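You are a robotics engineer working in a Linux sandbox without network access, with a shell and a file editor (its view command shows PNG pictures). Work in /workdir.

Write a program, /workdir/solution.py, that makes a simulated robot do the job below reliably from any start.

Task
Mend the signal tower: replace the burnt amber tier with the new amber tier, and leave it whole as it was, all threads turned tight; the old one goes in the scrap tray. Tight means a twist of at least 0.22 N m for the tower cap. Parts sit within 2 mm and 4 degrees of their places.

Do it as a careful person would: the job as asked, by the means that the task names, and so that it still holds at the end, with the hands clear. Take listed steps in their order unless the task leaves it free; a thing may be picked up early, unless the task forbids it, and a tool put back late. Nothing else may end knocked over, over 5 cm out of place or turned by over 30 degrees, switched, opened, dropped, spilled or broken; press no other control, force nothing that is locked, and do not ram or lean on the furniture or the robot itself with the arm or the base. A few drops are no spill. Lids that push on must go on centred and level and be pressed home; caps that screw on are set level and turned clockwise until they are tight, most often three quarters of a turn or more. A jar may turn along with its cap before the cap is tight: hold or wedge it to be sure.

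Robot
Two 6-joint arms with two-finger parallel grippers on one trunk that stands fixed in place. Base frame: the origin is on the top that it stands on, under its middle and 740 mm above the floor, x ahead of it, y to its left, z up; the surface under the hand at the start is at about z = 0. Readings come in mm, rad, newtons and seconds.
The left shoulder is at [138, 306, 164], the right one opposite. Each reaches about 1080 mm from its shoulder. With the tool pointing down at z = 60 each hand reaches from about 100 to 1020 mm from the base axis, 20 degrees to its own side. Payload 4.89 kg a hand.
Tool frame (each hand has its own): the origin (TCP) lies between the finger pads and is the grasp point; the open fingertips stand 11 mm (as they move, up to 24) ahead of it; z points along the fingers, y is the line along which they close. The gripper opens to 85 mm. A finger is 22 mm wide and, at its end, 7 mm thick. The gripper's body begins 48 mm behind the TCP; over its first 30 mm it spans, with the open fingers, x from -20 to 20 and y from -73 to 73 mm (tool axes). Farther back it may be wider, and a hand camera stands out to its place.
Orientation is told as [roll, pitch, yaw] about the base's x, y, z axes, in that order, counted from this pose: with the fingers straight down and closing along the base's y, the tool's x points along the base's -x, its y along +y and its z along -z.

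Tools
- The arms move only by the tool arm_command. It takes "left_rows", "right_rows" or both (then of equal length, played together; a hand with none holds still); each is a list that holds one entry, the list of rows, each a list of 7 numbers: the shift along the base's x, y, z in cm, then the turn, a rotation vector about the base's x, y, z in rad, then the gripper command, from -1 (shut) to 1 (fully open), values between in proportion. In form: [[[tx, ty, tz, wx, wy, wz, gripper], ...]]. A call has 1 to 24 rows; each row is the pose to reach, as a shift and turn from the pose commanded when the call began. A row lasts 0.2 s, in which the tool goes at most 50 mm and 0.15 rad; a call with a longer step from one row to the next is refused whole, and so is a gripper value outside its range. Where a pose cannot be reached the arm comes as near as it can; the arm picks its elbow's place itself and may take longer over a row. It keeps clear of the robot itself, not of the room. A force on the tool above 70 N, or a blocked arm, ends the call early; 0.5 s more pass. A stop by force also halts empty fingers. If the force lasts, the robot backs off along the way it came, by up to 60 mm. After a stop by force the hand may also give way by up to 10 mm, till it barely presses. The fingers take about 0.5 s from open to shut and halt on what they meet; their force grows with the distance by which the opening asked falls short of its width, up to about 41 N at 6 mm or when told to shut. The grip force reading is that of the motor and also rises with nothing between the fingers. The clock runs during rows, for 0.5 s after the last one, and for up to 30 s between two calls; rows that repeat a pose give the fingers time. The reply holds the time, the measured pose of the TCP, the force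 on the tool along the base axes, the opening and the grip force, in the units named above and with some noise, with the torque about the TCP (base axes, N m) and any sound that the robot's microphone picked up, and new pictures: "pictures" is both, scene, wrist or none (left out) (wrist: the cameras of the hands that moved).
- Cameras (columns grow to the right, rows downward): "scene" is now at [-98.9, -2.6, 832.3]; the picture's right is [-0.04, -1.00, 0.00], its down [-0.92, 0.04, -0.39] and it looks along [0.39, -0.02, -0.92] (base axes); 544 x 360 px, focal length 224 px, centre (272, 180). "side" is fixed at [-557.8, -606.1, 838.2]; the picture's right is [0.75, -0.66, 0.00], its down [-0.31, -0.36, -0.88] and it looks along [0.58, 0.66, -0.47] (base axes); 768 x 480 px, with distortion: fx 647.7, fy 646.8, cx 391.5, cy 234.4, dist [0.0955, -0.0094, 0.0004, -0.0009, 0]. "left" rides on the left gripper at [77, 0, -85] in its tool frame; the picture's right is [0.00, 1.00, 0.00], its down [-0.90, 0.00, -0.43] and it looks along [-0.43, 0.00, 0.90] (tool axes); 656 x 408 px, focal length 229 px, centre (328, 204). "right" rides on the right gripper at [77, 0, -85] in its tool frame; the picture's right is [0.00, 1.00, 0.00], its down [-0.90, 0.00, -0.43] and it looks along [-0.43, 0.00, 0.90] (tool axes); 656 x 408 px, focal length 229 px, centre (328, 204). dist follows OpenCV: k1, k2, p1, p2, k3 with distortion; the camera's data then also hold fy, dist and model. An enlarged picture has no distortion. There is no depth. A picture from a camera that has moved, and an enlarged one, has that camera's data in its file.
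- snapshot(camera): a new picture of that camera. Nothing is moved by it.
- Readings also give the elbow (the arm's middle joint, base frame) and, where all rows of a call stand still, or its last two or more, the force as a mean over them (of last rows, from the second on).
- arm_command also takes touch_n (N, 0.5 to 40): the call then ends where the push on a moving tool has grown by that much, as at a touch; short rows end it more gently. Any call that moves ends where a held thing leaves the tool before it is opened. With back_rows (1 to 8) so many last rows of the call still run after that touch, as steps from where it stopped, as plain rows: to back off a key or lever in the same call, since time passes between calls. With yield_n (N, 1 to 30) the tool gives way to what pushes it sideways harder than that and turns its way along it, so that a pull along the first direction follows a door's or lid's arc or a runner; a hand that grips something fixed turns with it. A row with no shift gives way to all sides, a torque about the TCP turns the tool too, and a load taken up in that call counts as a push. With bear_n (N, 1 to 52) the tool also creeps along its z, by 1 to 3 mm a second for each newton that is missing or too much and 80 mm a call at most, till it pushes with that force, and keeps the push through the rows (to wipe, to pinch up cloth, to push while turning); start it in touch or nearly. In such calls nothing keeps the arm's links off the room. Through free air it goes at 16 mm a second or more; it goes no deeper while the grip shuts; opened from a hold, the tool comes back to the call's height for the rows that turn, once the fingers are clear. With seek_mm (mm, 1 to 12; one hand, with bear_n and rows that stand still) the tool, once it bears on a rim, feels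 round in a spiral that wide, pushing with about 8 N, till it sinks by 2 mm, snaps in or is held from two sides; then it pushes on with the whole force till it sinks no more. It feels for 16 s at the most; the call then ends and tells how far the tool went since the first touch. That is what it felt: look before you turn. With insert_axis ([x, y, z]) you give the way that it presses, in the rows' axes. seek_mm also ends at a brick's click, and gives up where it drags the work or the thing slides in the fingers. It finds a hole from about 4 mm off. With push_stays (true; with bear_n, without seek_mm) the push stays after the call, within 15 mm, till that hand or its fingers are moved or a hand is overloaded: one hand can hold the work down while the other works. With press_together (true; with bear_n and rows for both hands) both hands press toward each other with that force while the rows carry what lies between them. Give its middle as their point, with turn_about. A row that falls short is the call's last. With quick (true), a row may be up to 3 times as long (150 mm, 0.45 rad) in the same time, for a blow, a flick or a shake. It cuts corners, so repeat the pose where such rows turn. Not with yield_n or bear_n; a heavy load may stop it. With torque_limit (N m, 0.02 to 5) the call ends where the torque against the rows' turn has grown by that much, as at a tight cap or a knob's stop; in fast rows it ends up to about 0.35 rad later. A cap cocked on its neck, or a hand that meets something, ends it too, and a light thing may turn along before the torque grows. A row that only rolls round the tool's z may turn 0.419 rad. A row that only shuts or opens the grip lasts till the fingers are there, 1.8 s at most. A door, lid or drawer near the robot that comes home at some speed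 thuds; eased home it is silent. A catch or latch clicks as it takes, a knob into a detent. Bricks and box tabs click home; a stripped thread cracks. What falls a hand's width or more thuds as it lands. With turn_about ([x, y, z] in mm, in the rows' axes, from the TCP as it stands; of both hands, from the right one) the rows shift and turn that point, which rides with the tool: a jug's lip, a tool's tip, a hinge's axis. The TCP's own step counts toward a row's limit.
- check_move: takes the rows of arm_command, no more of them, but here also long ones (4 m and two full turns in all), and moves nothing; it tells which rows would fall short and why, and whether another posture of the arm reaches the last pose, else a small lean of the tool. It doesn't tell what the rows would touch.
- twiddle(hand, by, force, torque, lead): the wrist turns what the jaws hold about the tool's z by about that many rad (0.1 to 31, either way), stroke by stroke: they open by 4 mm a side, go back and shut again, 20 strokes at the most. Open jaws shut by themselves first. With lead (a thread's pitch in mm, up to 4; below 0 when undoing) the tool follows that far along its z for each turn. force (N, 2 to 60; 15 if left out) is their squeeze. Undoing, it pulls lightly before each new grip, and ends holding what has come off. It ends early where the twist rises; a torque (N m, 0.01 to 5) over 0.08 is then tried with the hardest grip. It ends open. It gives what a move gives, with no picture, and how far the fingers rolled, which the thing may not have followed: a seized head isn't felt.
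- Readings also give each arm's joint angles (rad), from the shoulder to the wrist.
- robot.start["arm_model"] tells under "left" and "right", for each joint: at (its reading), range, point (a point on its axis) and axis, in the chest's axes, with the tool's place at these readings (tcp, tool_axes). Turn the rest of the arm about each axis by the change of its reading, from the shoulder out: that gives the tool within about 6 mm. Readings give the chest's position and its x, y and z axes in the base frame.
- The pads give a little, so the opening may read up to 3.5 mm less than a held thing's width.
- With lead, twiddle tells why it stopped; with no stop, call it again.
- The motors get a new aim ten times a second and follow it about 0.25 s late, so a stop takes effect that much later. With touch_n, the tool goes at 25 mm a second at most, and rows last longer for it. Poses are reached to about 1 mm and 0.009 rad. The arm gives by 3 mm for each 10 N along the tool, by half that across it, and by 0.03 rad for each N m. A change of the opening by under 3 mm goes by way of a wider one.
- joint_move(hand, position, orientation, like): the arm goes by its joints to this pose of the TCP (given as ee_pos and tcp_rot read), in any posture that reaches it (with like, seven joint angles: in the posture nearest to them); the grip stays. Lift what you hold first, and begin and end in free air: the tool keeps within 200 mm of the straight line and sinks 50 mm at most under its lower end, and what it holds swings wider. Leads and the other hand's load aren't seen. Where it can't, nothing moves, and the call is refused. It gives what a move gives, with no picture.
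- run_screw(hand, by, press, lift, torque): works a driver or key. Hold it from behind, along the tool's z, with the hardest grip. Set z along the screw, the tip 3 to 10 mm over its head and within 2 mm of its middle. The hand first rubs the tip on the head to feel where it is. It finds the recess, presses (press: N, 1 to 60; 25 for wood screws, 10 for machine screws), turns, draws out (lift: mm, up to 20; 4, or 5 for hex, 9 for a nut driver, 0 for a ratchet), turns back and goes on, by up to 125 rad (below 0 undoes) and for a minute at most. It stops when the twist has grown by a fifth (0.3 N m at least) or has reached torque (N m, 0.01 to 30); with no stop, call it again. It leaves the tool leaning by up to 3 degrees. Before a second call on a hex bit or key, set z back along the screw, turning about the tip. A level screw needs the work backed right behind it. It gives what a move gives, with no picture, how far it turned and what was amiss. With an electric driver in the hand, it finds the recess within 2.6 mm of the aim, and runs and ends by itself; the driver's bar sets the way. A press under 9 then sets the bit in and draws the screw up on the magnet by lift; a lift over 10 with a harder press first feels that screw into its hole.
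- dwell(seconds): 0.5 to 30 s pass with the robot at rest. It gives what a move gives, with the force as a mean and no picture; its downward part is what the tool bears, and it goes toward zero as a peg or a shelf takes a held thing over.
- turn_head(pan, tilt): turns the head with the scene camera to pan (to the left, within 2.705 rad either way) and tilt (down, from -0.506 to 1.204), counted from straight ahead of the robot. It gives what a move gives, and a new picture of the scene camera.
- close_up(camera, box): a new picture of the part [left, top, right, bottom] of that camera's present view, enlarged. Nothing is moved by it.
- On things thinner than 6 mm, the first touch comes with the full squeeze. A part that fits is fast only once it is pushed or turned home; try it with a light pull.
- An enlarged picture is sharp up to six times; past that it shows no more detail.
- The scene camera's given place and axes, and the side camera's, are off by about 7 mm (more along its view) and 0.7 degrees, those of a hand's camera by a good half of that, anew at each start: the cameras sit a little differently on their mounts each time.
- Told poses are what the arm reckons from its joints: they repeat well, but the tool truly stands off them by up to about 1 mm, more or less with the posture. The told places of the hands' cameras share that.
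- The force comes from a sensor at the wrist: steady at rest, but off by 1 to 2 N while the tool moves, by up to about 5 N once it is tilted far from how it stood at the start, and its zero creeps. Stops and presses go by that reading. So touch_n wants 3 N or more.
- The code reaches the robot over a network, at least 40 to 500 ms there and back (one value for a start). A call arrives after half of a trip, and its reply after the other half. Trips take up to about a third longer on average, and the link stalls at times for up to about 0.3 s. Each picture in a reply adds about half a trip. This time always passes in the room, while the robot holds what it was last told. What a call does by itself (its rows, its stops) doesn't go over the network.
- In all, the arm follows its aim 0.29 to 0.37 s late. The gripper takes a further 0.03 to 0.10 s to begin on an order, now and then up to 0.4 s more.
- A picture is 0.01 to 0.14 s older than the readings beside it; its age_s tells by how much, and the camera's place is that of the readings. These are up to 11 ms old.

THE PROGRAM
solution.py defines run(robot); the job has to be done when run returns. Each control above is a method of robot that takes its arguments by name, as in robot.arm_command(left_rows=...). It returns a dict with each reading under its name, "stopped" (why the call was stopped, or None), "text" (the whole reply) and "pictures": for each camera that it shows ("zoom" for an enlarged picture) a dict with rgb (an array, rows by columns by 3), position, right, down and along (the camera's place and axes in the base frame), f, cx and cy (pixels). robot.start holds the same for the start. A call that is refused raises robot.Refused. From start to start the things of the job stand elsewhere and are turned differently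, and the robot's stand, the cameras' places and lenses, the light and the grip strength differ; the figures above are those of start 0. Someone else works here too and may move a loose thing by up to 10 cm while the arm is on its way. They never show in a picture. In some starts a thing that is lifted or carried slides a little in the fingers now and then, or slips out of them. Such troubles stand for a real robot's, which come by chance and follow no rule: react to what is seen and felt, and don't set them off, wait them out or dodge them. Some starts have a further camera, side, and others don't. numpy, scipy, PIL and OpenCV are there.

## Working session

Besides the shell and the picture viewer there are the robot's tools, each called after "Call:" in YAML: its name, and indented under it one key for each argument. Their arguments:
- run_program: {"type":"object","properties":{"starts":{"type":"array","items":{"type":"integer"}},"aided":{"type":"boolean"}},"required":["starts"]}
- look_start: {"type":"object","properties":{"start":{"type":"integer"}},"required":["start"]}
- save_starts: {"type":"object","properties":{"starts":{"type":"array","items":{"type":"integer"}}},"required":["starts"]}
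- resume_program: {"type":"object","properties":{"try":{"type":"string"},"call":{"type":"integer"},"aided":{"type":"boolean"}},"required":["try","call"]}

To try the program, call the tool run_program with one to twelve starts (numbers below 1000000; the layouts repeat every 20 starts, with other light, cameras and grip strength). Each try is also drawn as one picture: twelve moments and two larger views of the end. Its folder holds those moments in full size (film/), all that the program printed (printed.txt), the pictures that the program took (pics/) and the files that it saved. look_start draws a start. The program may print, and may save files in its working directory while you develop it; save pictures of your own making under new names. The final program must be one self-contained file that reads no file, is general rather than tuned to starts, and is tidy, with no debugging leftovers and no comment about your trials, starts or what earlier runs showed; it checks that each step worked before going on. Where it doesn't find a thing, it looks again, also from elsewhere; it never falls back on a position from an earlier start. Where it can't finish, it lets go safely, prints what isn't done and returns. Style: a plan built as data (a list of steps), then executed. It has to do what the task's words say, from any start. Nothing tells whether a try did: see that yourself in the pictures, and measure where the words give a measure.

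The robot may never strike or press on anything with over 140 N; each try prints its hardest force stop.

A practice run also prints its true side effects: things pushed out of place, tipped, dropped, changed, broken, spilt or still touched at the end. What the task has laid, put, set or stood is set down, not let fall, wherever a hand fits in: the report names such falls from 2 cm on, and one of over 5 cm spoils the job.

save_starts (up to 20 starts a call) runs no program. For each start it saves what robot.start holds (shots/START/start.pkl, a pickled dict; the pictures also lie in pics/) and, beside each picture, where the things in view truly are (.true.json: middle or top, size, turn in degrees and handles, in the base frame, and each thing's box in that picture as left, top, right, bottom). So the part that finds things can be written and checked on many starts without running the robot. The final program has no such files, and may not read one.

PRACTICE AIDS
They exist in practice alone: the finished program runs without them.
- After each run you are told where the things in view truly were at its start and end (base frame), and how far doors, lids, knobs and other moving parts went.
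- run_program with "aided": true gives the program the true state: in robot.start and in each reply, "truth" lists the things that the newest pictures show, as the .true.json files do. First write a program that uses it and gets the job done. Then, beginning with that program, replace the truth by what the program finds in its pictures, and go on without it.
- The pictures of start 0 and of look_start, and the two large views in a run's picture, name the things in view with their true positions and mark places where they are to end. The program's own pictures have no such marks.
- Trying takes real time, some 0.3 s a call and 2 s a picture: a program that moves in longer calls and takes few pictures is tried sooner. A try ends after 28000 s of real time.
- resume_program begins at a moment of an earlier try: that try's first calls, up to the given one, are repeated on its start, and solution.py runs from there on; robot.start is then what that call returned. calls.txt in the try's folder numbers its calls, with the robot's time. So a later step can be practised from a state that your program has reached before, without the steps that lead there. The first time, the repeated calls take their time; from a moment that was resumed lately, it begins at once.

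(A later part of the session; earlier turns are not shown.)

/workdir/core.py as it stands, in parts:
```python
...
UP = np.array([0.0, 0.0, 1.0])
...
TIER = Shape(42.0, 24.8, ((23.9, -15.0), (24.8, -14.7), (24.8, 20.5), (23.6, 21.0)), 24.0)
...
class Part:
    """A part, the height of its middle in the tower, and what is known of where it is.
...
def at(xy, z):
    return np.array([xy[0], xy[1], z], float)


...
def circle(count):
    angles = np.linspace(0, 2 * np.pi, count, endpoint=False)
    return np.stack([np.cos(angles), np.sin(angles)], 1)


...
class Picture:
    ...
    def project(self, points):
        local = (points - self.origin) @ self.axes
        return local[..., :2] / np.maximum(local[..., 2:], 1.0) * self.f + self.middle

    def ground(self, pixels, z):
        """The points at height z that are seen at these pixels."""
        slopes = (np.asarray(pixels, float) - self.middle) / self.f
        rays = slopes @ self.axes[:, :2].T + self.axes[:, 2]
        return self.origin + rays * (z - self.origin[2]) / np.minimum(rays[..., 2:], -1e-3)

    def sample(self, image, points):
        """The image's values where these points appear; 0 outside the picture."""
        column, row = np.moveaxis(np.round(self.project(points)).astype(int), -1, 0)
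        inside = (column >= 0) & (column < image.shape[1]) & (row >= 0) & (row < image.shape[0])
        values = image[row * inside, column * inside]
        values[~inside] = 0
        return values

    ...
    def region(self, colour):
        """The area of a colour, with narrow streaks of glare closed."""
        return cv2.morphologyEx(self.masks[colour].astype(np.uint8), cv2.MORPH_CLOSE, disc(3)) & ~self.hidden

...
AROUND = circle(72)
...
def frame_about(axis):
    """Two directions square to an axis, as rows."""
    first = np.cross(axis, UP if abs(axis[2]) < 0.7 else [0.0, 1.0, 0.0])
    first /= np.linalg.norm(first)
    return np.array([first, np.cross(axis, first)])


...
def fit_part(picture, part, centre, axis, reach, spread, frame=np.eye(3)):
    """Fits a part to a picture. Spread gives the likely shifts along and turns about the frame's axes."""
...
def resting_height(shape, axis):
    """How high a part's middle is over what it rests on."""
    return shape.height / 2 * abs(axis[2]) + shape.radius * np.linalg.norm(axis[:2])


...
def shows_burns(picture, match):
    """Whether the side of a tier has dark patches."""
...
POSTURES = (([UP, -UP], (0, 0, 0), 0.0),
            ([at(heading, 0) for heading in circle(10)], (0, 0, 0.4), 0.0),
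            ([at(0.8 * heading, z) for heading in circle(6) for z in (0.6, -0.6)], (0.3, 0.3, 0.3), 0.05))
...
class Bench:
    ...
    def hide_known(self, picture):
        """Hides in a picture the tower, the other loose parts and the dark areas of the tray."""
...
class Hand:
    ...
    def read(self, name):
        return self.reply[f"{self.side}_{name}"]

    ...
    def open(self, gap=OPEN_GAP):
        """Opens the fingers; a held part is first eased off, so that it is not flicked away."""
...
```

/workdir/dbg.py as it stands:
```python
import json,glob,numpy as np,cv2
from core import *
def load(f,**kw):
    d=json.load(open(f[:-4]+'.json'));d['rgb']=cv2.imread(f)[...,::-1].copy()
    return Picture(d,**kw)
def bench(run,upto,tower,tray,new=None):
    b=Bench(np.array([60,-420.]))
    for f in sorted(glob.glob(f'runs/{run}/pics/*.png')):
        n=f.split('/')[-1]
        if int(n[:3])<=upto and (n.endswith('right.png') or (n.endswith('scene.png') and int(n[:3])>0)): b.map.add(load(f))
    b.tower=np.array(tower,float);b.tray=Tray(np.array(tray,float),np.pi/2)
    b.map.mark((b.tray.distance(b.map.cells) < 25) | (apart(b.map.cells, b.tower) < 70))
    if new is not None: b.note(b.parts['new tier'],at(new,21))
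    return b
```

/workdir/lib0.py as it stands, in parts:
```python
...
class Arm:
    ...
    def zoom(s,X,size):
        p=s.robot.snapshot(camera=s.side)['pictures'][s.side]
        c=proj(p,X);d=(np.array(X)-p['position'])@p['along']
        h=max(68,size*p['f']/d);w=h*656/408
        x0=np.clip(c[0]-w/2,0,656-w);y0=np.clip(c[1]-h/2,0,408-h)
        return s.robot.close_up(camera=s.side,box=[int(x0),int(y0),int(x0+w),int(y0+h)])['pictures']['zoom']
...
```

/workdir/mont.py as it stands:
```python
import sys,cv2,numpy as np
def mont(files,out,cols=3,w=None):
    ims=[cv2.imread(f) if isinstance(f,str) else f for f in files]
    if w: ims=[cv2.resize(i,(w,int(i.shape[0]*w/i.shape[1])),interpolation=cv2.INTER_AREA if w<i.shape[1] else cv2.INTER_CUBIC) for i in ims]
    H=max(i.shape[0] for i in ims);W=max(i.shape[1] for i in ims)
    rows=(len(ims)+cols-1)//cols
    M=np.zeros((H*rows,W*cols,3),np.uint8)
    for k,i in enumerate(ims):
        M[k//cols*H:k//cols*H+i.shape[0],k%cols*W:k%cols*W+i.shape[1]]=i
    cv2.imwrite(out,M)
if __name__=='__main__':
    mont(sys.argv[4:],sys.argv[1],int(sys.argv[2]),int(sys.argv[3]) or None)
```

```bash
cd /workdir && sed -n 1,30p runs/017_start2/printed.txt | cut -c1-420; echo; sed -n 1,26p runs/017_start0/printed.txt | cut -c1-420; sed -n 38,54p runs/017_start2/calls.txt | cut -c1-300; ls runs/017_start2
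```

```text
[7 t19] survey  -> None (array([248.,   8.]), Tray(centre=array([ 229.2, -244.6]), heading=np.float64(1.5711084772651531)), ([225.0, 0.0, 156.0], 0), array([  0.1,   0.3, 138.4], dtype=float32))
[15 t37] calibrate  -> True (array([226. ,   0.8]), array([ 0.4,  2.6,  1.1,  2.4, -2.3, -1.7]), ([225.0, 0.0, 156.0], 0))
[20 t49] find new tier -> None (array([238.9,  91.9,  21. ]), ([236.0, 89.0, 21.0], 0))
[20 t49] transfer cap lay_aside
      #24 twiddle [225.    0.2 175.4] F [0.1, 0.1, 0.5] gap 73.2 fingers rolled: -16.057 | strokes: 6
      #25 twiddle [225.7  -0.  181.8] F [0.4, 0.3, 0.4] gap 50.0 fingers rolled: -3.142 | strokes: 2 | stopped: it has come off its thread and is still held
  [29 t151] set_down [335. -80.] 0.524 0.000
      #35 arm_command [335.1 -79.8  25.9] F [0.5, 0.3, 1.0] gap 50.0 stopped in row 10 (right hand): the force on the tool changed by as much as was asked; the commanded pose now lies on the row's line, as far along as the tool got
[38 t176] transfer red tier drop
  [41 t183] grasp red tier ([226.    0.8 151. ], 0.000, 0.000) 49.600
      #44 arm_command [226.    0.1 168.6] F [0.0, 0.2, 0.4] gap 49.1 stops so far: 1, the hardest at 70 N | stopped in row 6 (right hand): the force on the tool passed its limit at 70 N (the readings are from after the stop); the commanded pose is now the measured one
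      #45 arm_command [226.4   0.1 172.5] F [0.3, -4.3, 3.2] gap 5.7 stops so far: 1, the hardest at 70 N | stopped in row 2 (right hand): the force on the tool changed by as much as was asked; the commanded pose now lies on the row's line, as far along as the tool got
Trouble with the red tier: the part slipped out of the fingers.
  [45 t191] free_hand 
      #46 arm_command [226.4   0.1 172.5] F [0.5, 0.5, 0.6] gap 72.4 stops so far: 1, the hardest at 70 N
      #47 arm_command [226.3  -0.1 217.1] F [0.5, 0.4, 0.4] gap 72.4 stops so far: 1, the hardest at 70 N
      #48 arm_command [226.    0.2 217.7] F [0.2, 0.4, 0.5] gap 72.4 stops so far: 1, the hardest at 70 N
      #49 arm_command [226.3   0.7 189.4] F [0.5, 0.6, 0.7] gap 72.4 stops so far: 1, the hardest at 70 N
  [50 t202] on_tower red tier -> Match([226.3   0.  127.2] ax [  1.  -0. 100.] ov 0.88 sup 1.72) ([225.0, -1.0, 127.0], 0)
      #51 arm_command [225.9   0.7 217.6] F [0.4, 0.2, 0.4] gap 72.4 stops so far: 1, the hardest at 70 N
      #52 arm_command [226.1   1.4 217.1] F [0.3, 0.0, 0.5] gap 72.4 stops so far: 1, the hardest at 70 N
      #53 arm_command [226.2   0.9 185. ] F [0.4, 0.2, 1.0] gap 72.4 stops so far: 1, the hardest at 70 N
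  [53 t213] grasp red tier ([226.    0.8 151. ], 0.000, 0.000) 49.600
      #54 arm_command [226.3   1.  151.6] F [0.4, 0.4, 0.7] gap 72.4 stops so far: 1, the hardest at 70 N
      #55 arm_command [226.2   0.8 151.8] F [0.3, -0.7, 3.5] gap 48.3 stops so far: 1, the hardest at 70 N
      #56 arm_command [225.7   0.5 217.5] F [0.5, 0.1, -0.4] gap 48.3 stops so far: 1, the hardest at 70 N
      #57 arm_command [234.7  11.4 218.7] F [0.2, 0.2, 0.1] gap 48.3 stops so far: 1, the hardest at 70 N
      #58 arm_command [234.4  11.1 218.2] F [-0.4, 1.2, -0.5] gap 48.3 stops so far: 1, the hardest at 70 N
      #59 arm_command [234.5  11.2 218.3] F [-0.2, 1.0, -0.7] gap 48.3 stops so far: 1, the hardest at 70 N
      #60 arm_command [234.6  11.2 218.3] F [-0.2, 1.1, -0.3] gap 70.7 heard: thud | stops so far: 1, the hardest at 70 N

[7 t16] survey  -> None (array([260., 168.]), Tray(centre=array([278. , -90.8]), heading=np.float64(1.5689804504056262)), ([275.0, 150.0, 156.0], 0), array([  0.1,   0.3, 163.1], dtype=float32))
[15 t30] calibrate  -> True (array([275.4, 149.8]), array([-5.5,  0.2,  3.1,  0.2, -5.6, -0.4]), ([275.0, 150.0, 156.0], 0))
[20 t40] find new tier -> None (array([204.9, 266.7,  21. ]), ([205.0, 266.0, 21.0], 0))
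[20 t40] transfer cap lay_aside
      #24 twiddle [275.6 149.9 175. ] F [0.2, 0.2, 0.2] gap 73.3 fingers rolled: -16.232 | strokes: 6
      #25 twiddle [275.3 149.8 180.1] F [-0.1, 0.0, -0.2] gap 49.6 fingers rolled: -3.142 | strokes: 2 | stopped: it has come off its thread and is still held
  [31 t140] set_down [425. -20.] 0.524 0.000
      #38 arm_command [425.4 -19.5  21.5] F [-0.3, 0.0, 1.2] gap 49.6 stopped in row 14 (right hand): the force on the tool changed by as much as was asked; the commanded pose now lies on the row's line, as far along as the tool got
[41 t164] transfer red tier drop
  [45 t171] grasp red tier ([275.4 149.8 151. ], 0.000, 0.000) 49.600
      #48 arm_command [275.6 149.9 176.9] F [0.3, 0.2, 0.3] gap 5.7 stopped in row 9 (right hand): the force on the tool changed by as much as was asked; the commanded pose now lies on the row's line, as far along as the tool got
Trouble with the red tier: the part slipped out of the fingers.
  [48 t178] free_hand 
  [53 t187] on_tower red tier -> Match([275.3 149.2 127. ] ax [  0.  -1. 100.] ov 0.90 sup 1.71) ([275.0, 149.0, 127.0], 0)
  [56 t194] grasp red tier ([275.4 149.8 151. ], 0.000, 0.000) 49.600
      #63 arm_command [286.1  91.9 218.7] F [0.2, 0.0, 1.6] gap 70.3 heard: thud
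  [64 t211] free_hand 
=== DROPPED red tier r 59 z 219 lean -0.55 -> ([318.0, 121.0, 27.0], 79) radial 51
[67 t213] transfer red tier drop
  [71 t220] on_tower red tier -> None ([318.0, 121.0, 27.0], 79)
  [82 t242] sight red tier [327.6 114.2] -> True (array([317.5, 119.2,  25.1]), array([28., 96.,  0.]), 'z 185 yaw 0.98', ([318.0, 121.0, 27.0], 79))
  [83 t242] turn_over red tier -> False 
Trouble with the red tier: there is no room for the fingers round the red tier.
  [84 t242] free_hand 
  [88 t248] sight red tier [317.5 119.2] -> True (array([317.5, 119. ,  25.2]), array([28., 96.,  0.]), 'z 185 yaw 0.94', ([318.0, 121.0, 27.0], 79))
  [89 t248] turn_over red tier -> False 
38 175.5 s arm_command
39 177.8 s arm_command
40 180.2 s arm_command
41 182.9 s arm_command
42 185.8 s arm_command
43 187.7 s arm_command
44 189.8 s arm_command
45 191.1 s arm_command
46 193.5 s arm_command
47 195.7 s arm_command
48 200.8 s arm_command
49 202.4 s arm_command
50 202.9 s close_up
51 204.7 s arm_command
52 209.9 s arm_command
53 212.7 s arm_command
54 215.4 s arm_command
calls.txt
film
film.png
pics
printed.txt
solution.py
```

```bash
cd /workdir && grep -H -E "Trouble|passed its limit" runs/011_*/printed.txt runs/012_*/printed.txt runs/013_*/printed.txt runs/014_*/printed.txt | cut -c1-220 | head -40; grep -c "passed its limit" runs/*/printed.txt | grep -v ":0"
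```

```text
runs/011_start2/printed.txt:Trouble with the cap: the fingers met something over the cap.
runs/012_start10/printed.txt:Trouble with the cap: the part slipped out of the fingers.
runs/012_start10/printed.txt:Trouble with the red tier: the part slipped out of the fingers.
runs/012_start11/printed.txt:Trouble with the red tier: the part slipped out of the fingers.
runs/012_start11/printed.txt:Trouble with the new tier: the part slipped out of the fingers.
runs/012_start11/printed.txt:Trouble with the red tier: the part slipped out of the fingers.
runs/012_start12/printed.txt:Trouble with the new tier: the part slipped out of the fingers.
runs/012_start12/printed.txt:Trouble with the red tier: the part slipped out of the fingers.
runs/012_start12/printed.txt:Trouble with the cap: the part slipped out of the fingers.
runs/012_start14/printed.txt:Trouble with the cap: the part slipped out of the fingers.
runs/012_start14/printed.txt:Trouble with the burnt tier: the part slipped out of the fingers.
runs/012_start14/printed.txt:Trouble with the new tier: the part slipped out of the fingers.
runs/012_start14/printed.txt:Trouble with the new tier: the fingers met something over the new tier.
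runs/012_start14/printed.txt:Trouble with the new tier: the fingers met something over the new tier.
runs/012_start14/printed.txt:Trouble with the new tier: the fingers met something over the new tier.
runs/012_start14/printed.txt:Trouble with the new tier: the fingers met something over the new tier.
runs/012_start14/printed.txt:Trouble with the new tier: the fingers met something over the new tier.
runs/012_start16/printed.txt:Trouble with the cap: the part slipped out of the fingers.
runs/012_start16/printed.txt:Trouble with the red tier: the part slipped out of the fingers.
runs/012_start16/printed.txt:Trouble with the cap: the part slipped out of the fingers.
runs/012_start16/printed.txt:Trouble with the cap: the arm could not reach its aim.
runs/012_start16/printed.txt:Trouble with the cap: the arm could not reach its aim.
runs/012_start16/printed.txt:Trouble with the cap: the arm could not reach its aim.
runs/012_start16/printed.txt:Trouble with the cap: the arm could not reach its aim.
runs/012_start16/printed.txt:Trouble with the cap: the arm could not reach its aim.
runs/012_start17/printed.txt:Trouble with the new tier: the fingers did not close on the part.
runs/012_start17/printed.txt:Trouble with the new tier: the part slipped out of the fingers.
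runs/012_start17/printed.txt:Trouble with the red tier: the part slipped out of the fingers.
runs/012_start17/printed.txt:Trouble with the red tier: the part slipped out of the fingers.
runs/012_start19/printed.txt:Trouble with the cap: the part slipped out of the fingers.
runs/012_start19/printed.txt:Trouble with the cap: the cap did not come off its thread.
runs/012_start19/printed.txt:Trouble with the cap: the cap did not come off its thread.
runs/012_start19/printed.txt:Trouble with the cap: the cap did not come off its thread.
runs/012_start19/printed.txt:Trouble with the cap: the cap did not come off its thread.
runs/012_start19/printed.txt:Trouble with the cap: the cap did not come off its thread.
runs/012_start9/printed.txt:Trouble with the red tier: the part slipped out of the fingers.
runs/012_start9/printed.txt:      #80 arm_command [270.2 102.8 108. ] F [-0.3, -0.3, 0.2] gap 72.6 stops so far: 1, the hardest at 70 N | stopped in row 5 (right hand): the force on the tool passed its limit at 70 N (the
runs/012_start9/printed.txt:Trouble with the new tier: stopped in row 5 (right hand): the force on the tool passed its limit at 70 N (the readings are from after the stop); the commanded pose is now the measured one.
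runs/012_start9/printed.txt:Trouble with the new tier: the part slipped out of the fingers.
runs/012_start9/printed.txt:Trouble with the new tier: the part slipped out of the fingers.
runs/012_start9/printed.txt:2
runs/017_start2/printed.txt:1
```

```bash
cd /workdir && sed -e 's/stops so far: 1, the hardest at 70 N//' -e 's/stopped in row \([0-9]*\) (right hand): the force on the tool changed by as much.*/TOUCH row \1/' runs/017_start2/printed.txt | awk '/\[490 t1155\]/,/\[546 t1302\]/' | cut -c1-150; ls runs/017_start2/pics | tail -150 | tr '\n' ' '
```

```text
    [490 t1155] grasp burnt tier ([ 511.4 -374.9   26.8], -1.568, 0.960) 49.600
      #491 arm_command [ 510.9 -371.2  217.7] F [-0.7, 0.1, 0.4] gap 80.5 
      #492 arm_command [ 511.2 -374.7  218.3] F [-0.5, 0.8, 0.8] gap 80.5 
      #493 arm_command [ 511.7 -374.9  217.9] F [-1.4, 1.1, -0.3] gap 80.5 
      #494 arm_command [ 511.5 -375.6   96.8] F [-1.3, 1.2, -0.1] gap 80.5 
      #495 arm_command [ 511.5 -374.7   26.7] F [-1.6, 1.5, -0.2] gap 80.5 
      #496 arm_command [ 511.5 -374.8   26.9] F [-1.2, 1.1, -0.2] gap 49.7 
      #497 arm_command [ 511.4 -374.6   56.7] F [-1.2, 1.4, -0.9] gap 49.7 
      #498 arm_command [ 511.7 -368.    56.1] F [0.2, -2.0, 1.3] gap 49.7 
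    [498 t1179] set_down [ 511.4 -370.4] -1.568 -0.611
      #499 arm_command [ 511.1 -367.9   49.1] F [0.8, -1.4, 2.7] gap 48.3  | TOUCH row 4
Trouble with the burnt tier: the burnt tier did not come to rest where it should.
  [499 t1181] free_hand 
      #500 arm_command [ 511.1 -368.6  163.1] F [0.5, -1.6, 1.2] gap 48.3 
      #501 arm_command [ 510.7 -367.6  217.9] F [0.5, -2.1, 1.1] gap 48.3 
    [502 t1190] set_down [315. 175.] -1.047 -0.500
      #503 arm_command [ 511.  -367.8  218.6] F [-0.3, 0.0, 0.3] gap 48.3 
      #504 arm_command [225.8   1.  217.8] F [-0.3, 0.0, 0.3] gap 48.3 
      #505 arm_command [314.4 176.3 217.5] F [-0.6, 0.1, 0.3] gap 48.3 
      #506 arm_command [314.6 176.4 217.7] F [0.0, -1.4, 1.7] gap 48.3 
      #507 arm_command [314.2 176.8  93.3] F [0.0, -1.1, 2.1] gap 48.3 
      #508 arm_command [314.6 176.8  50.7] F [-0.3, -1.2, 3.1] gap 48.3  | TOUCH row 11
Trouble while freeing the hand: the burnt tier did not come to rest where it should.
      #509 arm_command [314.2 176.  163.6] F [0.4, -1.3, 1.2] gap 48.3 
      #510 arm_command [314.  176.2 217.3] F [-0.3, -1.1, 1.2] gap 48.3 
    [511 t1218] set_down [220. 200.] -0.262 -0.500
      #512 arm_command [314.1 176.6 218.1] F [-0.6, 0.1, 0.1] gap 48.3 
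      #513 arm_command [217.9 200.5 217.3] F [-0.2, 0.3, 0.0] gap 48.3 
      #514 arm_command [217.9 201.1 218.1] F [-0.2, -1.1, 1.6] gap 48.3 
      #515 arm_command [218.8 199.9  93.4] F [-0.2, -0.8, 2.1] gap 48.3 
      #516 arm_command [219.1 201.1  50.7] F [-0.1, -0.5, 3.5] gap 48.3  | TOUCH row 11
Trouble while freeing the hand: the burnt tier did not come to rest where it should.
      #517 arm_command [218.  199.8 163.4] F [-0.3, -0.6, 1.2] gap 48.3 
      #518 arm_command [219.  200.8 218. ] F [-0.2, -0.6, 1.3] gap 48.3 
    [519 t1241] set_down [ 380. -180.] -1.833 -0.500
      #520 arm_command [219.1 201.3 218.1] F [-0.5, 0.1, 0.4] gap 48.3 
      #521 arm_command [ 380.  -178.9  218. ] F [-0.4, 0.4, 0.5] gap 48.3 
      #522 arm_command [ 380.4 -178.7  218. ] F [-0.3, -0.8, 1.0] gap 48.3 
      #523 arm_command [ 380.8 -178.7   93.1] F [0.1, -0.7, 0.8] gap 48.3 
      #524 arm_command [ 380.  -178.8   50.1] F [0.2, -0.8, 2.1] gap 48.3  | TOUCH row 11
Trouble while freeing the hand: the burnt tier did not come to rest where it should.
      #525 arm_command [ 379.8 -178.9  163.9] F [0.1, -1.0, 0.7] gap 48.3 
      #526 arm_command [ 380.8 -179.   218.1] F [0.1, -0.9, 0.7] gap 48.3 
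    [527 t1265] set_down [ 460. -170.] 0.000 -0.500
      #528 arm_command [ 380.2 -179.   219. ] F [-0.6, 0.3, 0.2] gap 48.3 
      #529 arm_command [ 458.6 -170.3  217.8] F [-0.9, 0.5, 0.4] gap 48.3 
      #530 arm_command [ 458.2 -169.9  217.9] F [-0.6, -0.4, 1.7] gap 48.3 
      #531 arm_command [ 458.3 -169.5   93.3] F [-0.5, -0.7, 1.9] gap 48.3 
      #532 arm_command [ 458.9 -169.5   50.3] F [-0.1, -0.3, 3.7] gap 48.3  | TOUCH row 11
Trouble while freeing the hand: the burnt tier did not come to rest where it should.
      #533 arm_command [ 457.9 -169.4   50.3] F [-0.7, -0.5, 2.3] gap 55.6 
      #534 arm_command [ 457.9 -169.4   50.2] F [-0.5, -0.1, 2.1] gap 72.9 
      #536 arm_command [ 458.  -169.6  380.1] F [-0.4, -0.2, 1.5] gap 72.9 
      #537 arm_command [ 458.4 -169.4  380.1] F [-0.8, 0.4, 1.0] gap 72.9 
      #538 arm_command [225.2   0.5 379.5] F [-0.6, 0.1, 0.9] gap 72.9 
      #541 arm_command [ 449.6 -153.8  217.7] F [-0.7, 0.4, 0.6] gap 72.9 
      #542 arm_command [ 449.8 -153.2  100.3] F [-0.3, 0.0, 1.1] gap 72.9 
      #544 arm_command [ 454.2 -169.5  100.1] F [-0.6, 0.5, 0.8] gap 72.9 
  [545 t1302] sight burnt tier [ 449.9 -153.5] -> True (array([ 454.2, -169.3,   20.8]), array([  0.,   0., 100.]), 'z 100 yaw 0.26', ([453.0, -170.0,
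  [546 t1302] grasp burnt tier [array([ 454.2, -169.3,   44.8]), np.float64(0.0), 0.0] 49.600
638_zoom.json 638_zoom.png 649_right.json 649_right.png 659_right.json 659_right.png 663_zoom.json 663_zoom.png 667_right.json 667_right.png 672_zoom.json 672_zoom.png 677_right.json 677_right.png 684_zoom.json 684_zoom.png 688_right.json 688_right.png 693_zoom.json 693_zoom.png 694_scene.json 694_scene.png 698_zoom.json 698_zoom.png 701_right.json 701_right.png 705_zoom.json 705_zoom.png 709_right.json 709_right.png 713_right.json 713_right.png 717_zoom.json 717_zoom.png 721_right.json 721_right.png 725_right.json 725_right.png 728_right.json 728_right.png 729_scene.json 729_scene.png 732_zoom.json 732_zoom.png 735_right.json 735_right.png 738_right.json 738_right.png 742_right.json 742_right.png 746_zoom.json 746_zoom.png 750_right.json 750_right.png 754_right.json 754_right.png 757_right.json 757_right.png 758_scene.json 758_scene.png 761_zoom.json 761_zoom.png 764_right.json 764_right.png 767_right.json 767_right.png 771_right.json 771_right.png 775_zoom.json 775_zoom.png 779_right.json 779_right.png 783_right.json 783_right.png 786_right.json 786_right.png 787_scene.json 787_scene.png 791_zoom.json 791_zoom.png 794_right.json 794_right.png 797_right.json 797_right.png 801_right.json 801_right.png 805_zoom.json 805_zoom.png 809_right.json 809_right.png 813_right.json 813_right.png 816_right.json 816_right.png 817_scene.json 817_scene.png 820_right.json 820_right.png 823_right.json 823_right.png 827_right.json 827_right.png 831_zoom.json 831_zoom.png 835_right.json 835_right.png 839_right.json 839_right.png 842_right.json 842_right.png 843_scene.json 843_scene.png 846_right.json 846_right.png 849_right.json 849_right.png 853_right.json 853_right.png 857_zoom.json 857_zoom.png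 861_right.json 861_right.png 865_right.json 865_right.png 868_right.json 868_right.png 869_scene.json 869_scene.png 872_right.json 872_right.png 875_right.json 875_right.png 879_right.json 879_right.png 883_zoom.json 883_zoom.png 887_right.json 887_right.png 891_right.json 891_right.png 894_right.json 894_right.png 895_scene.json 895_scene.png 898_right.json 898_right.png 901_right.json 901_right.png 905_right.json 905_right.png 
```

```bash
cd /workdir && python3 - <<'E'
import json,glob
for f in sorted(glob.glob('runs/017_start2/pics/*zoom.json')):
    d=json.load(open(f)); n=int(f.split('/')[-1][:3])
    if 290<n<720: print(n,[round(v) for v in d['position']],round(d['f']), end=' | ')
E
grep -n "t1358\|t1372\|t1396" runs/017_start2/printed.txt | cut -c1-100; grep -E " (1357|1358|1371|1372|1395|1396|1397)\.[0-9] s" runs/017_start2/calls.txt
```

```text
305 [479, -388, 184] 553 | 340 [275, -59, 274] 809 | 349 [306, 42, 184] 553 | 351 [300, 36, 184] 550 | 379 [241, 195, 184] 551 | 404 [229, 47, 184] 553 | 409 [165, 135, 268] 792 | 414 [133, 49, 269] 793 | 424 [181, 117, 269] 792 | 429 [147, 52, 269] 792 | 434 [118, 109, 184] 550 | 443 [194, 172, 269] 792 | 445 [192, 159, 269] 792 | 451 [138, 59, 269] 793 | 460 [204, 63, 268] 793 | 462 [193, 50, 268] 793 | 483 [410, -342, 184] 550 | 485 [417, -353, 184] 550 | 507 [411, -360, 184] 550 | 529 [418, -370, 183] 550 | 531 [435, -370, 183] 553 | 590 [376, -173, 184] 553 | 592 [380, -189, 184] 553 | 611 [275, -59, 273] 807 | 620 [132, 34, 269] 792 | 626 [327, 43, 184] 550 | 636 [264, 54, 184] 550 | 638 [281, 43, 184] 551 | 663 [219, 166, 184] 553 | 672 [327, 42, 184] 550 | 684 [325, 41, 184] 551 | 693 [349, -14, 184] 553 | 698 [362, 42, 464] 1337 | 705 [324, 42, 269] 792 | 717 [188, -65, 273] 807 | 506:  [572 t1358] sight burnt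 tier [203.6  60.3] -> False (array([258.6,   2. , 191.8]), array([-34.
511:  [578 t1372] sight burnt tier [402.7  42. ] -> False (array([258.6,   2. , 191.8]), array([-34.
518:  [590 t1396] sight burnt tier [189.9  73.8] -> True (array([206.8,  62.8,  20.8]), array([  0.,
519:  [591 t1396] grasp burnt tier [array([206.8,  62.8,  44.8]), np.float64(1.0471975511965974), 0.
571 1358.5 s arm_command
577 1371.8 s arm_command
578 1372.2 s close_up
589 1395.6 s arm_command
590 1396.1 s close_up
591 1397.2 s check_move
```

```bash
cd /workdir && P=runs/017_start2/pics; python3 mont.py m.png 3 520 $P/349_zoom.png $P/379_zoom.png $P/483_zoom.png $P/529_zoom.png $P/592_zoom.png $P/620_zoom.png $P/626_zoom.png $P/636_zoom.png $P/638_zoom.png
```

```text
(no output)
```

View /workdir/m.png

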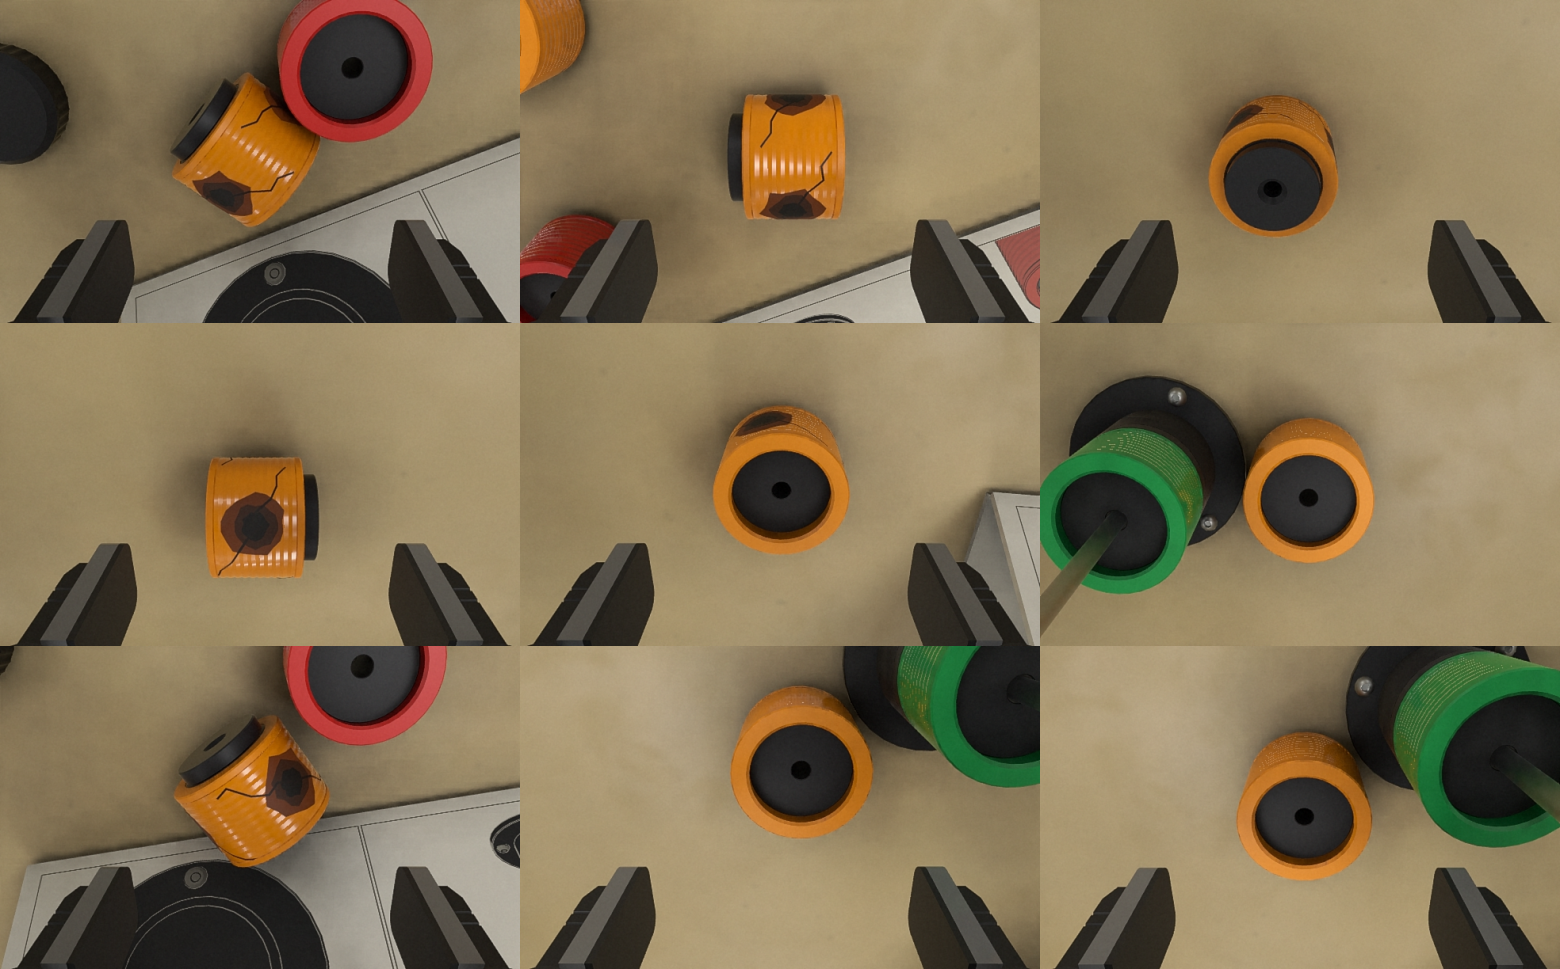

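```bash
cd /workdir && cat > t1.py <<'E'
from dbg import *
import core
P='runs/017_start2/pics/'
me=np.array([0.4,2.6,1.1,0.0024,-0.0023,-0.0017])
b=bench('017_start2',640,(226,0.8),(229,-245),new=(238.9,91.9))
b.parts['cap'].place='table';b.parts['cap'].centre=np.array([335,-80,8.])
b.parts['red tier'].place='table';b.parts['red tier'].centre=np.array([370,-30,21.])
b.parts['burnt tier'].place='lost';b.subject=b.parts['burnt tier']
wood=load(P+'009_right.png').wood if glob.glob(P+'009_right.png') else None
print(wood, sorted(glob.glob(P+'0[01]*png'))[:12])
for n,xy in ((620,(203.6,60.3)),(636,(189.9,73.8)),(638,(206,62)),(626,(402,42)),(672,(402,42)),(592,(454,-169))):
    p=load(P+'%d_zoom.png'%n,wood=wood,mount_error=me); b.hide_known(p)
    part=b.subject
    res=[]
    for axes,turns,h in POSTURES:
        for axis in axes:
            m=fit_part(p,part,at(xy,0)+resting_height(TIER,axis)*UP,axis,45,(5,5,1.5,*turns)); res.append((m.overlap-h,m))
    o,m=max(res,key=lambda r:r[0])
    print(n,m.centre.round(1),m.axis.round(2),round(m.overlap,2),round(m.support,2),shows_burns(p,m))
    vis=p.rgb[...,::-1].copy(); vis[p.hidden]//=3
    vis[(p.region('amber')>0)&((np.indices(p.hidden.shape).sum(0)%6)==0)]=(255,255,255)
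    normals = AROUND @ frame_about(m.axis); view = p.origin - m.centre; view -= (view @ m.axis) * m.axis
    normals = normals[normals @ view > TIER.radius + 0.3 * np.linalg.norm(view)]
    wall = np.vstack([m.centre + TIER.radius * normals + z * m.axis for z in range(-7, 16, 2)])
    light = p.sample(p.smooth[..., 0], wall); dark=light < 0.55 * np.percentile(light, 75)
    print('   ',dark.mean(),np.percentile(light,[5,25,50,75,95]))
    for q,d in zip(p.project(wall),dark): cv2.circle(vis,tuple(int(v) for v in q),1,(255,0,0) if d else (0,255,0),-1)
    cv2.imwrite('v%d.png'%n,vis)
E
python3 t1.py; python3 mont.py m.png 3 520 v620.png v636.png v638.png v626.png v672.png v592.png
```

```text
[1.1092806e-01 2.7913666e-01 1.3835564e+02] ['runs/017_start2/pics/000_left.png', 'runs/017_start2/pics/000_right.png', 'runs/017_start2/pics/000_scene.png', 'runs/017_start2/pics/000_side.png', 'runs/017_start2/pics/006_scene.png', 'runs/017_start2/pics/009_right.png', 'runs/017_start2/pics/012_zoom.png', 'runs/017_start2/pics/014_zoom.png', 'runs/017_start2/pics/017_zoom.png']
620 [206.3  62.8  21.2] [0. 0. 1.] 0.95 1.35 False
    0.003968253968253968 [102.39940643 138.89625549 150.48567963 162.27352142 178.18850327]
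636 [206.6  63.1  21. ] [0. 0. 1.] 0.96 1.41 True
    0.058823529411764705 [ 87.90239792 119.74426079 148.59066772 163.20150757 175.33777695]
638 [206.9  62.8  20.8] [0. 0. 1.] 0.96 1.38 True
    0.15873015873015872 [ 66.63180504 102.91825104 138.04807281 157.24492264 170.4101181 ]
626 [394.7  36.4  24.6] [0.82 0.57 0.  ] 0.68 0.97 True
    0.31333333333333335 [ 35.2422863   92.03622818 173.8789444  187.3090744  200.36488037]
672 [394.6  36.6  24.7] [0.82 0.57 0.  ] 0.68 0.95 True
    0.30666666666666664 [ 35.56183205  93.66526413 176.4983902  189.79320526 205.49627838]
592 [ 454.2 -169.3   20.8] [0. 0. 1.] 0.93 1.72 True
    0.35833333333333334 [ 40.01826572  71.86373329 146.55243683 160.74718475 170.44326706]
```

View /workdir/m.png

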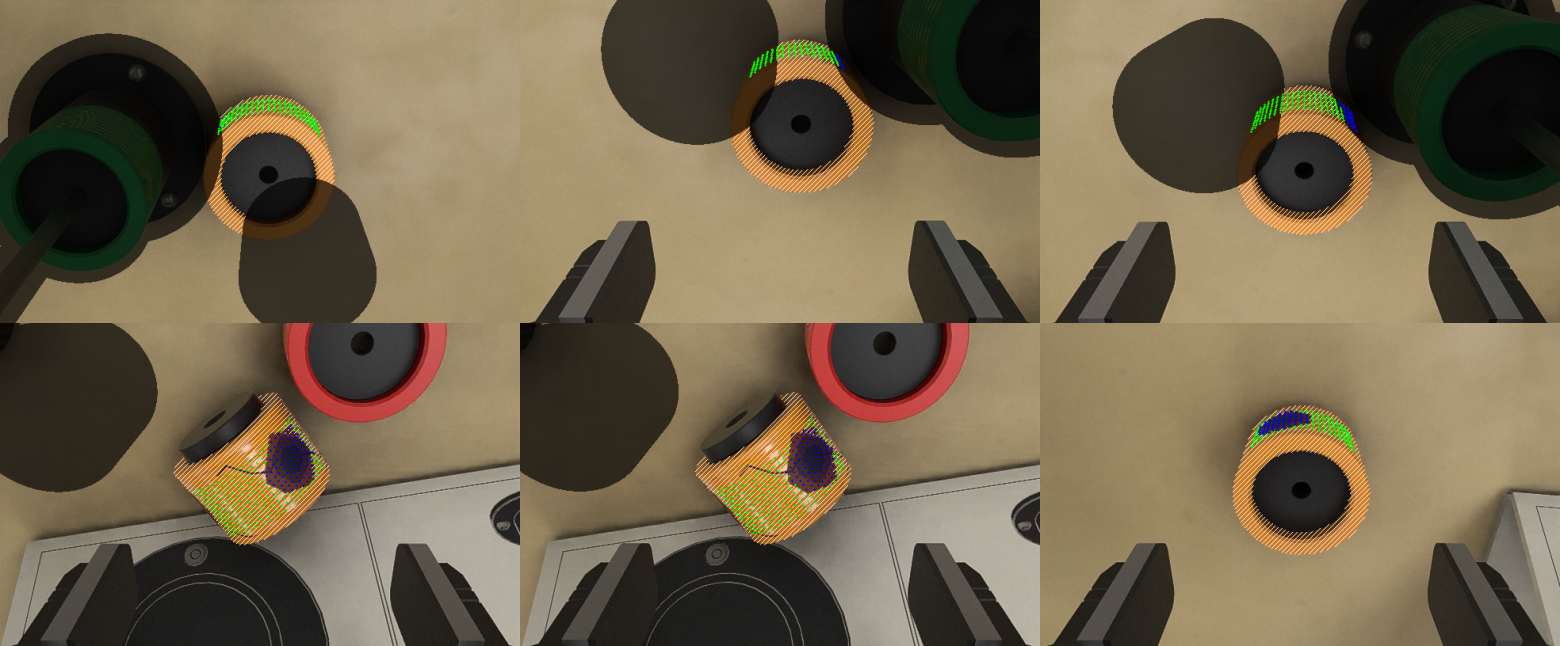

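```bash
cd /workdir && cat > t2.py <<'E'
from dbg import *
import re,sys,pickle
from multiprocessing import Pool
part=Part('burnt tier',TIER,'amber',91.0,burnt=True)
def work(run):
    out=[]
    txt=open(run+'/printed.txt').read()
    m=re.search(r'calibrate.*?array\(\[([^\]]*)\]\), array\(\[([^\]]*)\]\)',txt)
    if not m: return out
    me=np.array([float(v) for v in m.group(2).split(',')])*[1,1,1,.001,.001,.001]
    wides=[f for f in sorted(glob.glob(run+'/pics/*_right.png')) if not f.endswith('000_right.png')]
    if not wides: return out
    wood=load(wides[0]).wood
    for f in sorted(glob.glob(run+'/pics/*zoom.png')):
        d=json.load(open(f[:-4]+'.json'))
        if not (175<d['position'][2]<190 or 262<d['position'][2]<271): continue
        p=load(f,wood=wood,mount_error=me)
        a=p.masks['amber']
        if a[100:300,220:440].mean()<0.15: continue
        xy=p.ground(np.array([328,204.]),25)[:2]
        res=[]
        for axes,turns,h in POSTURES[:2]:
            if res and max(r[0] for r in res)>0.85: break
            for axis in axes:
                m=fit_part(p,part,at(xy,0)+resting_height(TIER,axis)*UP,axis,45,(5,5,1.5,*turns)); res.append((m.overlap-h,m))
        o,m=max(res,key=lambda r:r[0])
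        out.append((f,me,wood,m.centre,m.axis,m.overlap,m.support))
    return out
if __name__=='__main__':
    runs=[r for r in sorted(glob.glob('runs/01[1-7]_*'))]
    with Pool(4) as P: res=sum(P.map(work,runs),[])
    pickle.dump(res,open('amber.pkl','wb')); print(len(res))
E
nproc; time OMP_NUM_THREADS=1 python3 t2.py
```

```text
2
37
real	0m14.835s
user	0m14.761s
sys	0m0.544s
```

```bash
cd /workdir && cat > t3.py <<'E'
from dbg import *
import pickle
res=pickle.load(open('amber.pkl','rb'))
tiles=[]
for f,me,wood,c,ax,ov,sup in res:
    p=load(f,wood=wood,mount_error=me)
    normals = AROUND @ frame_about(ax); view = p.origin - c; view -= (view @ ax) * ax
    out=[]
    for k in (0.3,0.12):
        n = normals[normals @ view > TIER.radius + k * np.linalg.norm(view)]
        wall = np.vstack([c + TIER.radius * n + z * ax for z in range(-7, 16, 2)])
        light = p.sample(p.smooth[..., 0], wall); dark=light < 0.55 * np.percentile(light, 75)
        rgb=p.sample(p.smooth,wall); l=np.log(rgb+10); red=l[:,0]-l[:,1]-p.wood[0]; yel=l[:,1]-l[:,2]-p.wood[1]
        out+=[dark.mean(),(dark&~p.sample(p.masks['amber'],wall)).mean(),(dark&(red>0.15)&(yel<0.3*red)).mean(),p.sample(p.masks['red'],wall).mean()]
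    print(f[5:].replace('/pics/',' ')[:-9],c.round(),ax.round(1),'%.2f %.2f'%(ov,sup),np.round(out,2))
    u,v=p.project(c).astype(int); t=cv2.copyMakeBorder(p.rgb[...,::-1],150,150,150,150,0)[v+40:v+260,u+40:u+260].copy()
    cv2.putText(t,'%.2f %.2f %.2f'%tuple(out[5:]),(2,14),0,0.5,(255,255,255),1); tiles.append(t)
from mont import mont
mont(tiles,'m.png',8,190)
E
python3 t3.py
```

```text
014_start4 090 [  8. 255.  21.] [0. 0. 1.] 0.96 1.72 [0. 0. 0. 0. 0. 0. 0. 0.]
014_start4 092 [  8. 255.  22.] [0. 0. 1.] 0.97 1.71 [0. 0. 0. 0. 0. 0. 0. 0.]
014_start9 086 [401. 186.  21.] [0. 0. 1.] 0.97 1.73 [0. 0. 0. 0. 0. 0. 0. 0.]
015_start0 238 [206. 266.  22.] [0. 0. 1.] 0.96 1.64 [0. 0. 0. 0. 0. 0. 0. 0.]
015_start0 270 [206. 266.  21.] [0. 0. 1.] 0.97 1.74 [0. 0. 0. 0. 0. 0. 0. 0.]
015_start3 094 [298. 138.  21.] [0. 0. 1.] 0.95 1.54 [0.41 0.41 0.   0.   0.22 0.22 0.   0.  ]
015_start3 166 [298. 138.  21.] [0. 0. 1.] 0.95 1.54 [0.47 0.47 0.   0.   0.25 0.25 0.   0.  ]
015_start3 255 [298. 138.  21.] [0. 0. 1.] 0.95 1.54 [0.46 0.46 0.   0.   0.27 0.27 0.   0.  ]
017_start2 349 [373.  15.  24.] [0.8 0.6 0. ] 0.76 0.72 [0.39 0.3  0.13 0.16 0.41 0.33 0.16 0.2 ]
017_start2 351 [373.  15.  24.] [0.8 0.6 0. ] 0.74 0.74 [0.39 0.3  0.16 0.16 0.42 0.34 0.2  0.22]
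017_start2 379 [315. 176.  24.] [0.3 1.  0. ] 0.83 0.80 [0.38 0.31 0.11 0.13 0.45 0.39 0.13 0.12]
017_start2 404 [246. 105.  25.] [-0.8 -0.6  0. ] 0.62 0.71 [0.32 0.29 0.15 0.13 0.27 0.24 0.13 0.11]
017_start2 409 [213.  73.  21.] [0. 0. 1.] 0.79 1.47 [0.   0.   0.   0.   0.11 0.   0.   0.  ]
017_start2 414 [213.  73.  21.] [0. 0. 1.] 0.82 1.50 [0.   0.   0.   0.   0.07 0.   0.   0.  ]
017_start2 424 [213.  73.  21.] [0. 0. 1.] 0.78 1.05 [0.44 0.44 0.   0.   0.45 0.45 0.   0.  ]
017_start2 429 [213.  73.  21.] [0. 0. 1.] 0.82 1.41 [0.   0.   0.   0.   0.01 0.   0.   0.  ]
017_start2 434 [213.  73.  21.] [0. 0. 1.] 0.80 1.51 [0. 0. 0. 0. 0. 0. 0. 0.]
017_start2 443 [246. 105.  25.] [-0.8 -0.6  0. ] 0.73 0.60 [0.37 0.32 0.14 0.12 0.43 0.39 0.16 0.12]
017_start2 445 [213.  73.  21.] [0. 0. 1.] 0.79 1.48 [0.19 0.   0.   0.   0.16 0.   0.   0.  ]
017_start2 451 [213.  73.  21.] [0. 0. 1.] 0.82 1.44 [0. 0. 0. 0. 0. 0. 0. 0.]
017_start2 460 [247. 105.  24.] [-0.8 -0.6  0. ] 0.68 0.84 [0.31 0.29 0.14 0.13 0.3  0.26 0.12 0.12]
017_start2 462 [246. 105.  25.] [-0.8 -0.6  0. ] 0.66 0.87 [0.31 0.28 0.15 0.12 0.28 0.24 0.13 0.11]
017_start2 483 [ 492. -353.   21.] [ 0.  0. -1.] 0.95 1.33 [0.19 0.17 0.03 0.05 0.27 0.25 0.04 0.04]
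017_start2 485 [ 492. -353.   21.] [ 0.  0. -1.] 0.95 1.43 [0.24 0.22 0.05 0.06 0.26 0.25 0.06 0.05]
017_start2 507 [ 494. -371.   21.] [ 0.  0. -1.] 0.95 1.39 [0.25 0.22 0.04 0.05 0.27 0.24 0.07 0.04]
017_start2 529 [ 511. -370.   24.] [ 0. -1.  0.] 0.71 1.08 [0.31 0.3  0.17 0.14 0.26 0.25 0.14 0.12]
017_start2 531 [ 511. -370.   25.] [ 0. -1.  0.] 0.72 1.11 [0.32 0.3  0.18 0.14 0.28 0.26 0.15 0.12]
017_start2 590 [ 454. -169.   21.] [0. 0. 1.] 0.94 1.72 [0.32 0.3  0.08 0.06 0.27 0.24 0.06 0.05]
017_start2 592 [ 454. -169.   21.] [0. 0. 1.] 0.93 1.72 [0.36 0.32 0.08 0.09 0.29 0.25 0.07 0.07]
017_start2 620 [206.  63.  21.] [0. 0. 1.] 0.88 1.68 [0.   0.   0.   0.   0.08 0.   0.   0.  ]
017_start2 626 [395.  36.  25.] [0.8 0.6 0. ] 0.68 0.97 [0.31 0.28 0.15 0.12 0.28 0.24 0.13 0.11]
017_start2 636 [207.  63.  21.] [0. 0. 1.] 0.89 1.71 [0.06 0.   0.   0.   0.14 0.   0.   0.  ]
017_start2 638 [207.  63.  21.] [0. 0. 1.] 0.90 1.70 [0.16 0.   0.   0.   0.22 0.   0.   0.  ]
017_start2 672 [395.  37.  25.] [0.8 0.6 0. ] 0.68 0.93 [0.31 0.28 0.13 0.12 0.28 0.25 0.12 0.1 ]
017_start2 684 [395.  37.  25.] [0.8 0.6 0. ] 0.68 0.94 [0.32 0.28 0.13 0.13 0.28 0.25 0.11 0.12]
017_start2 693 [395.  37.  25.] [0.8 0.6 0. ] 0.80 0.91 [0.33 0.29 0.11 0.15 0.4  0.36 0.14 0.15]
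017_start2 705 [395.  37.  25.] [0.8 0.6 0. ] 0.73 0.85 [0.31 0.26 0.13 0.14 0.32 0.27 0.14 0.13]
```

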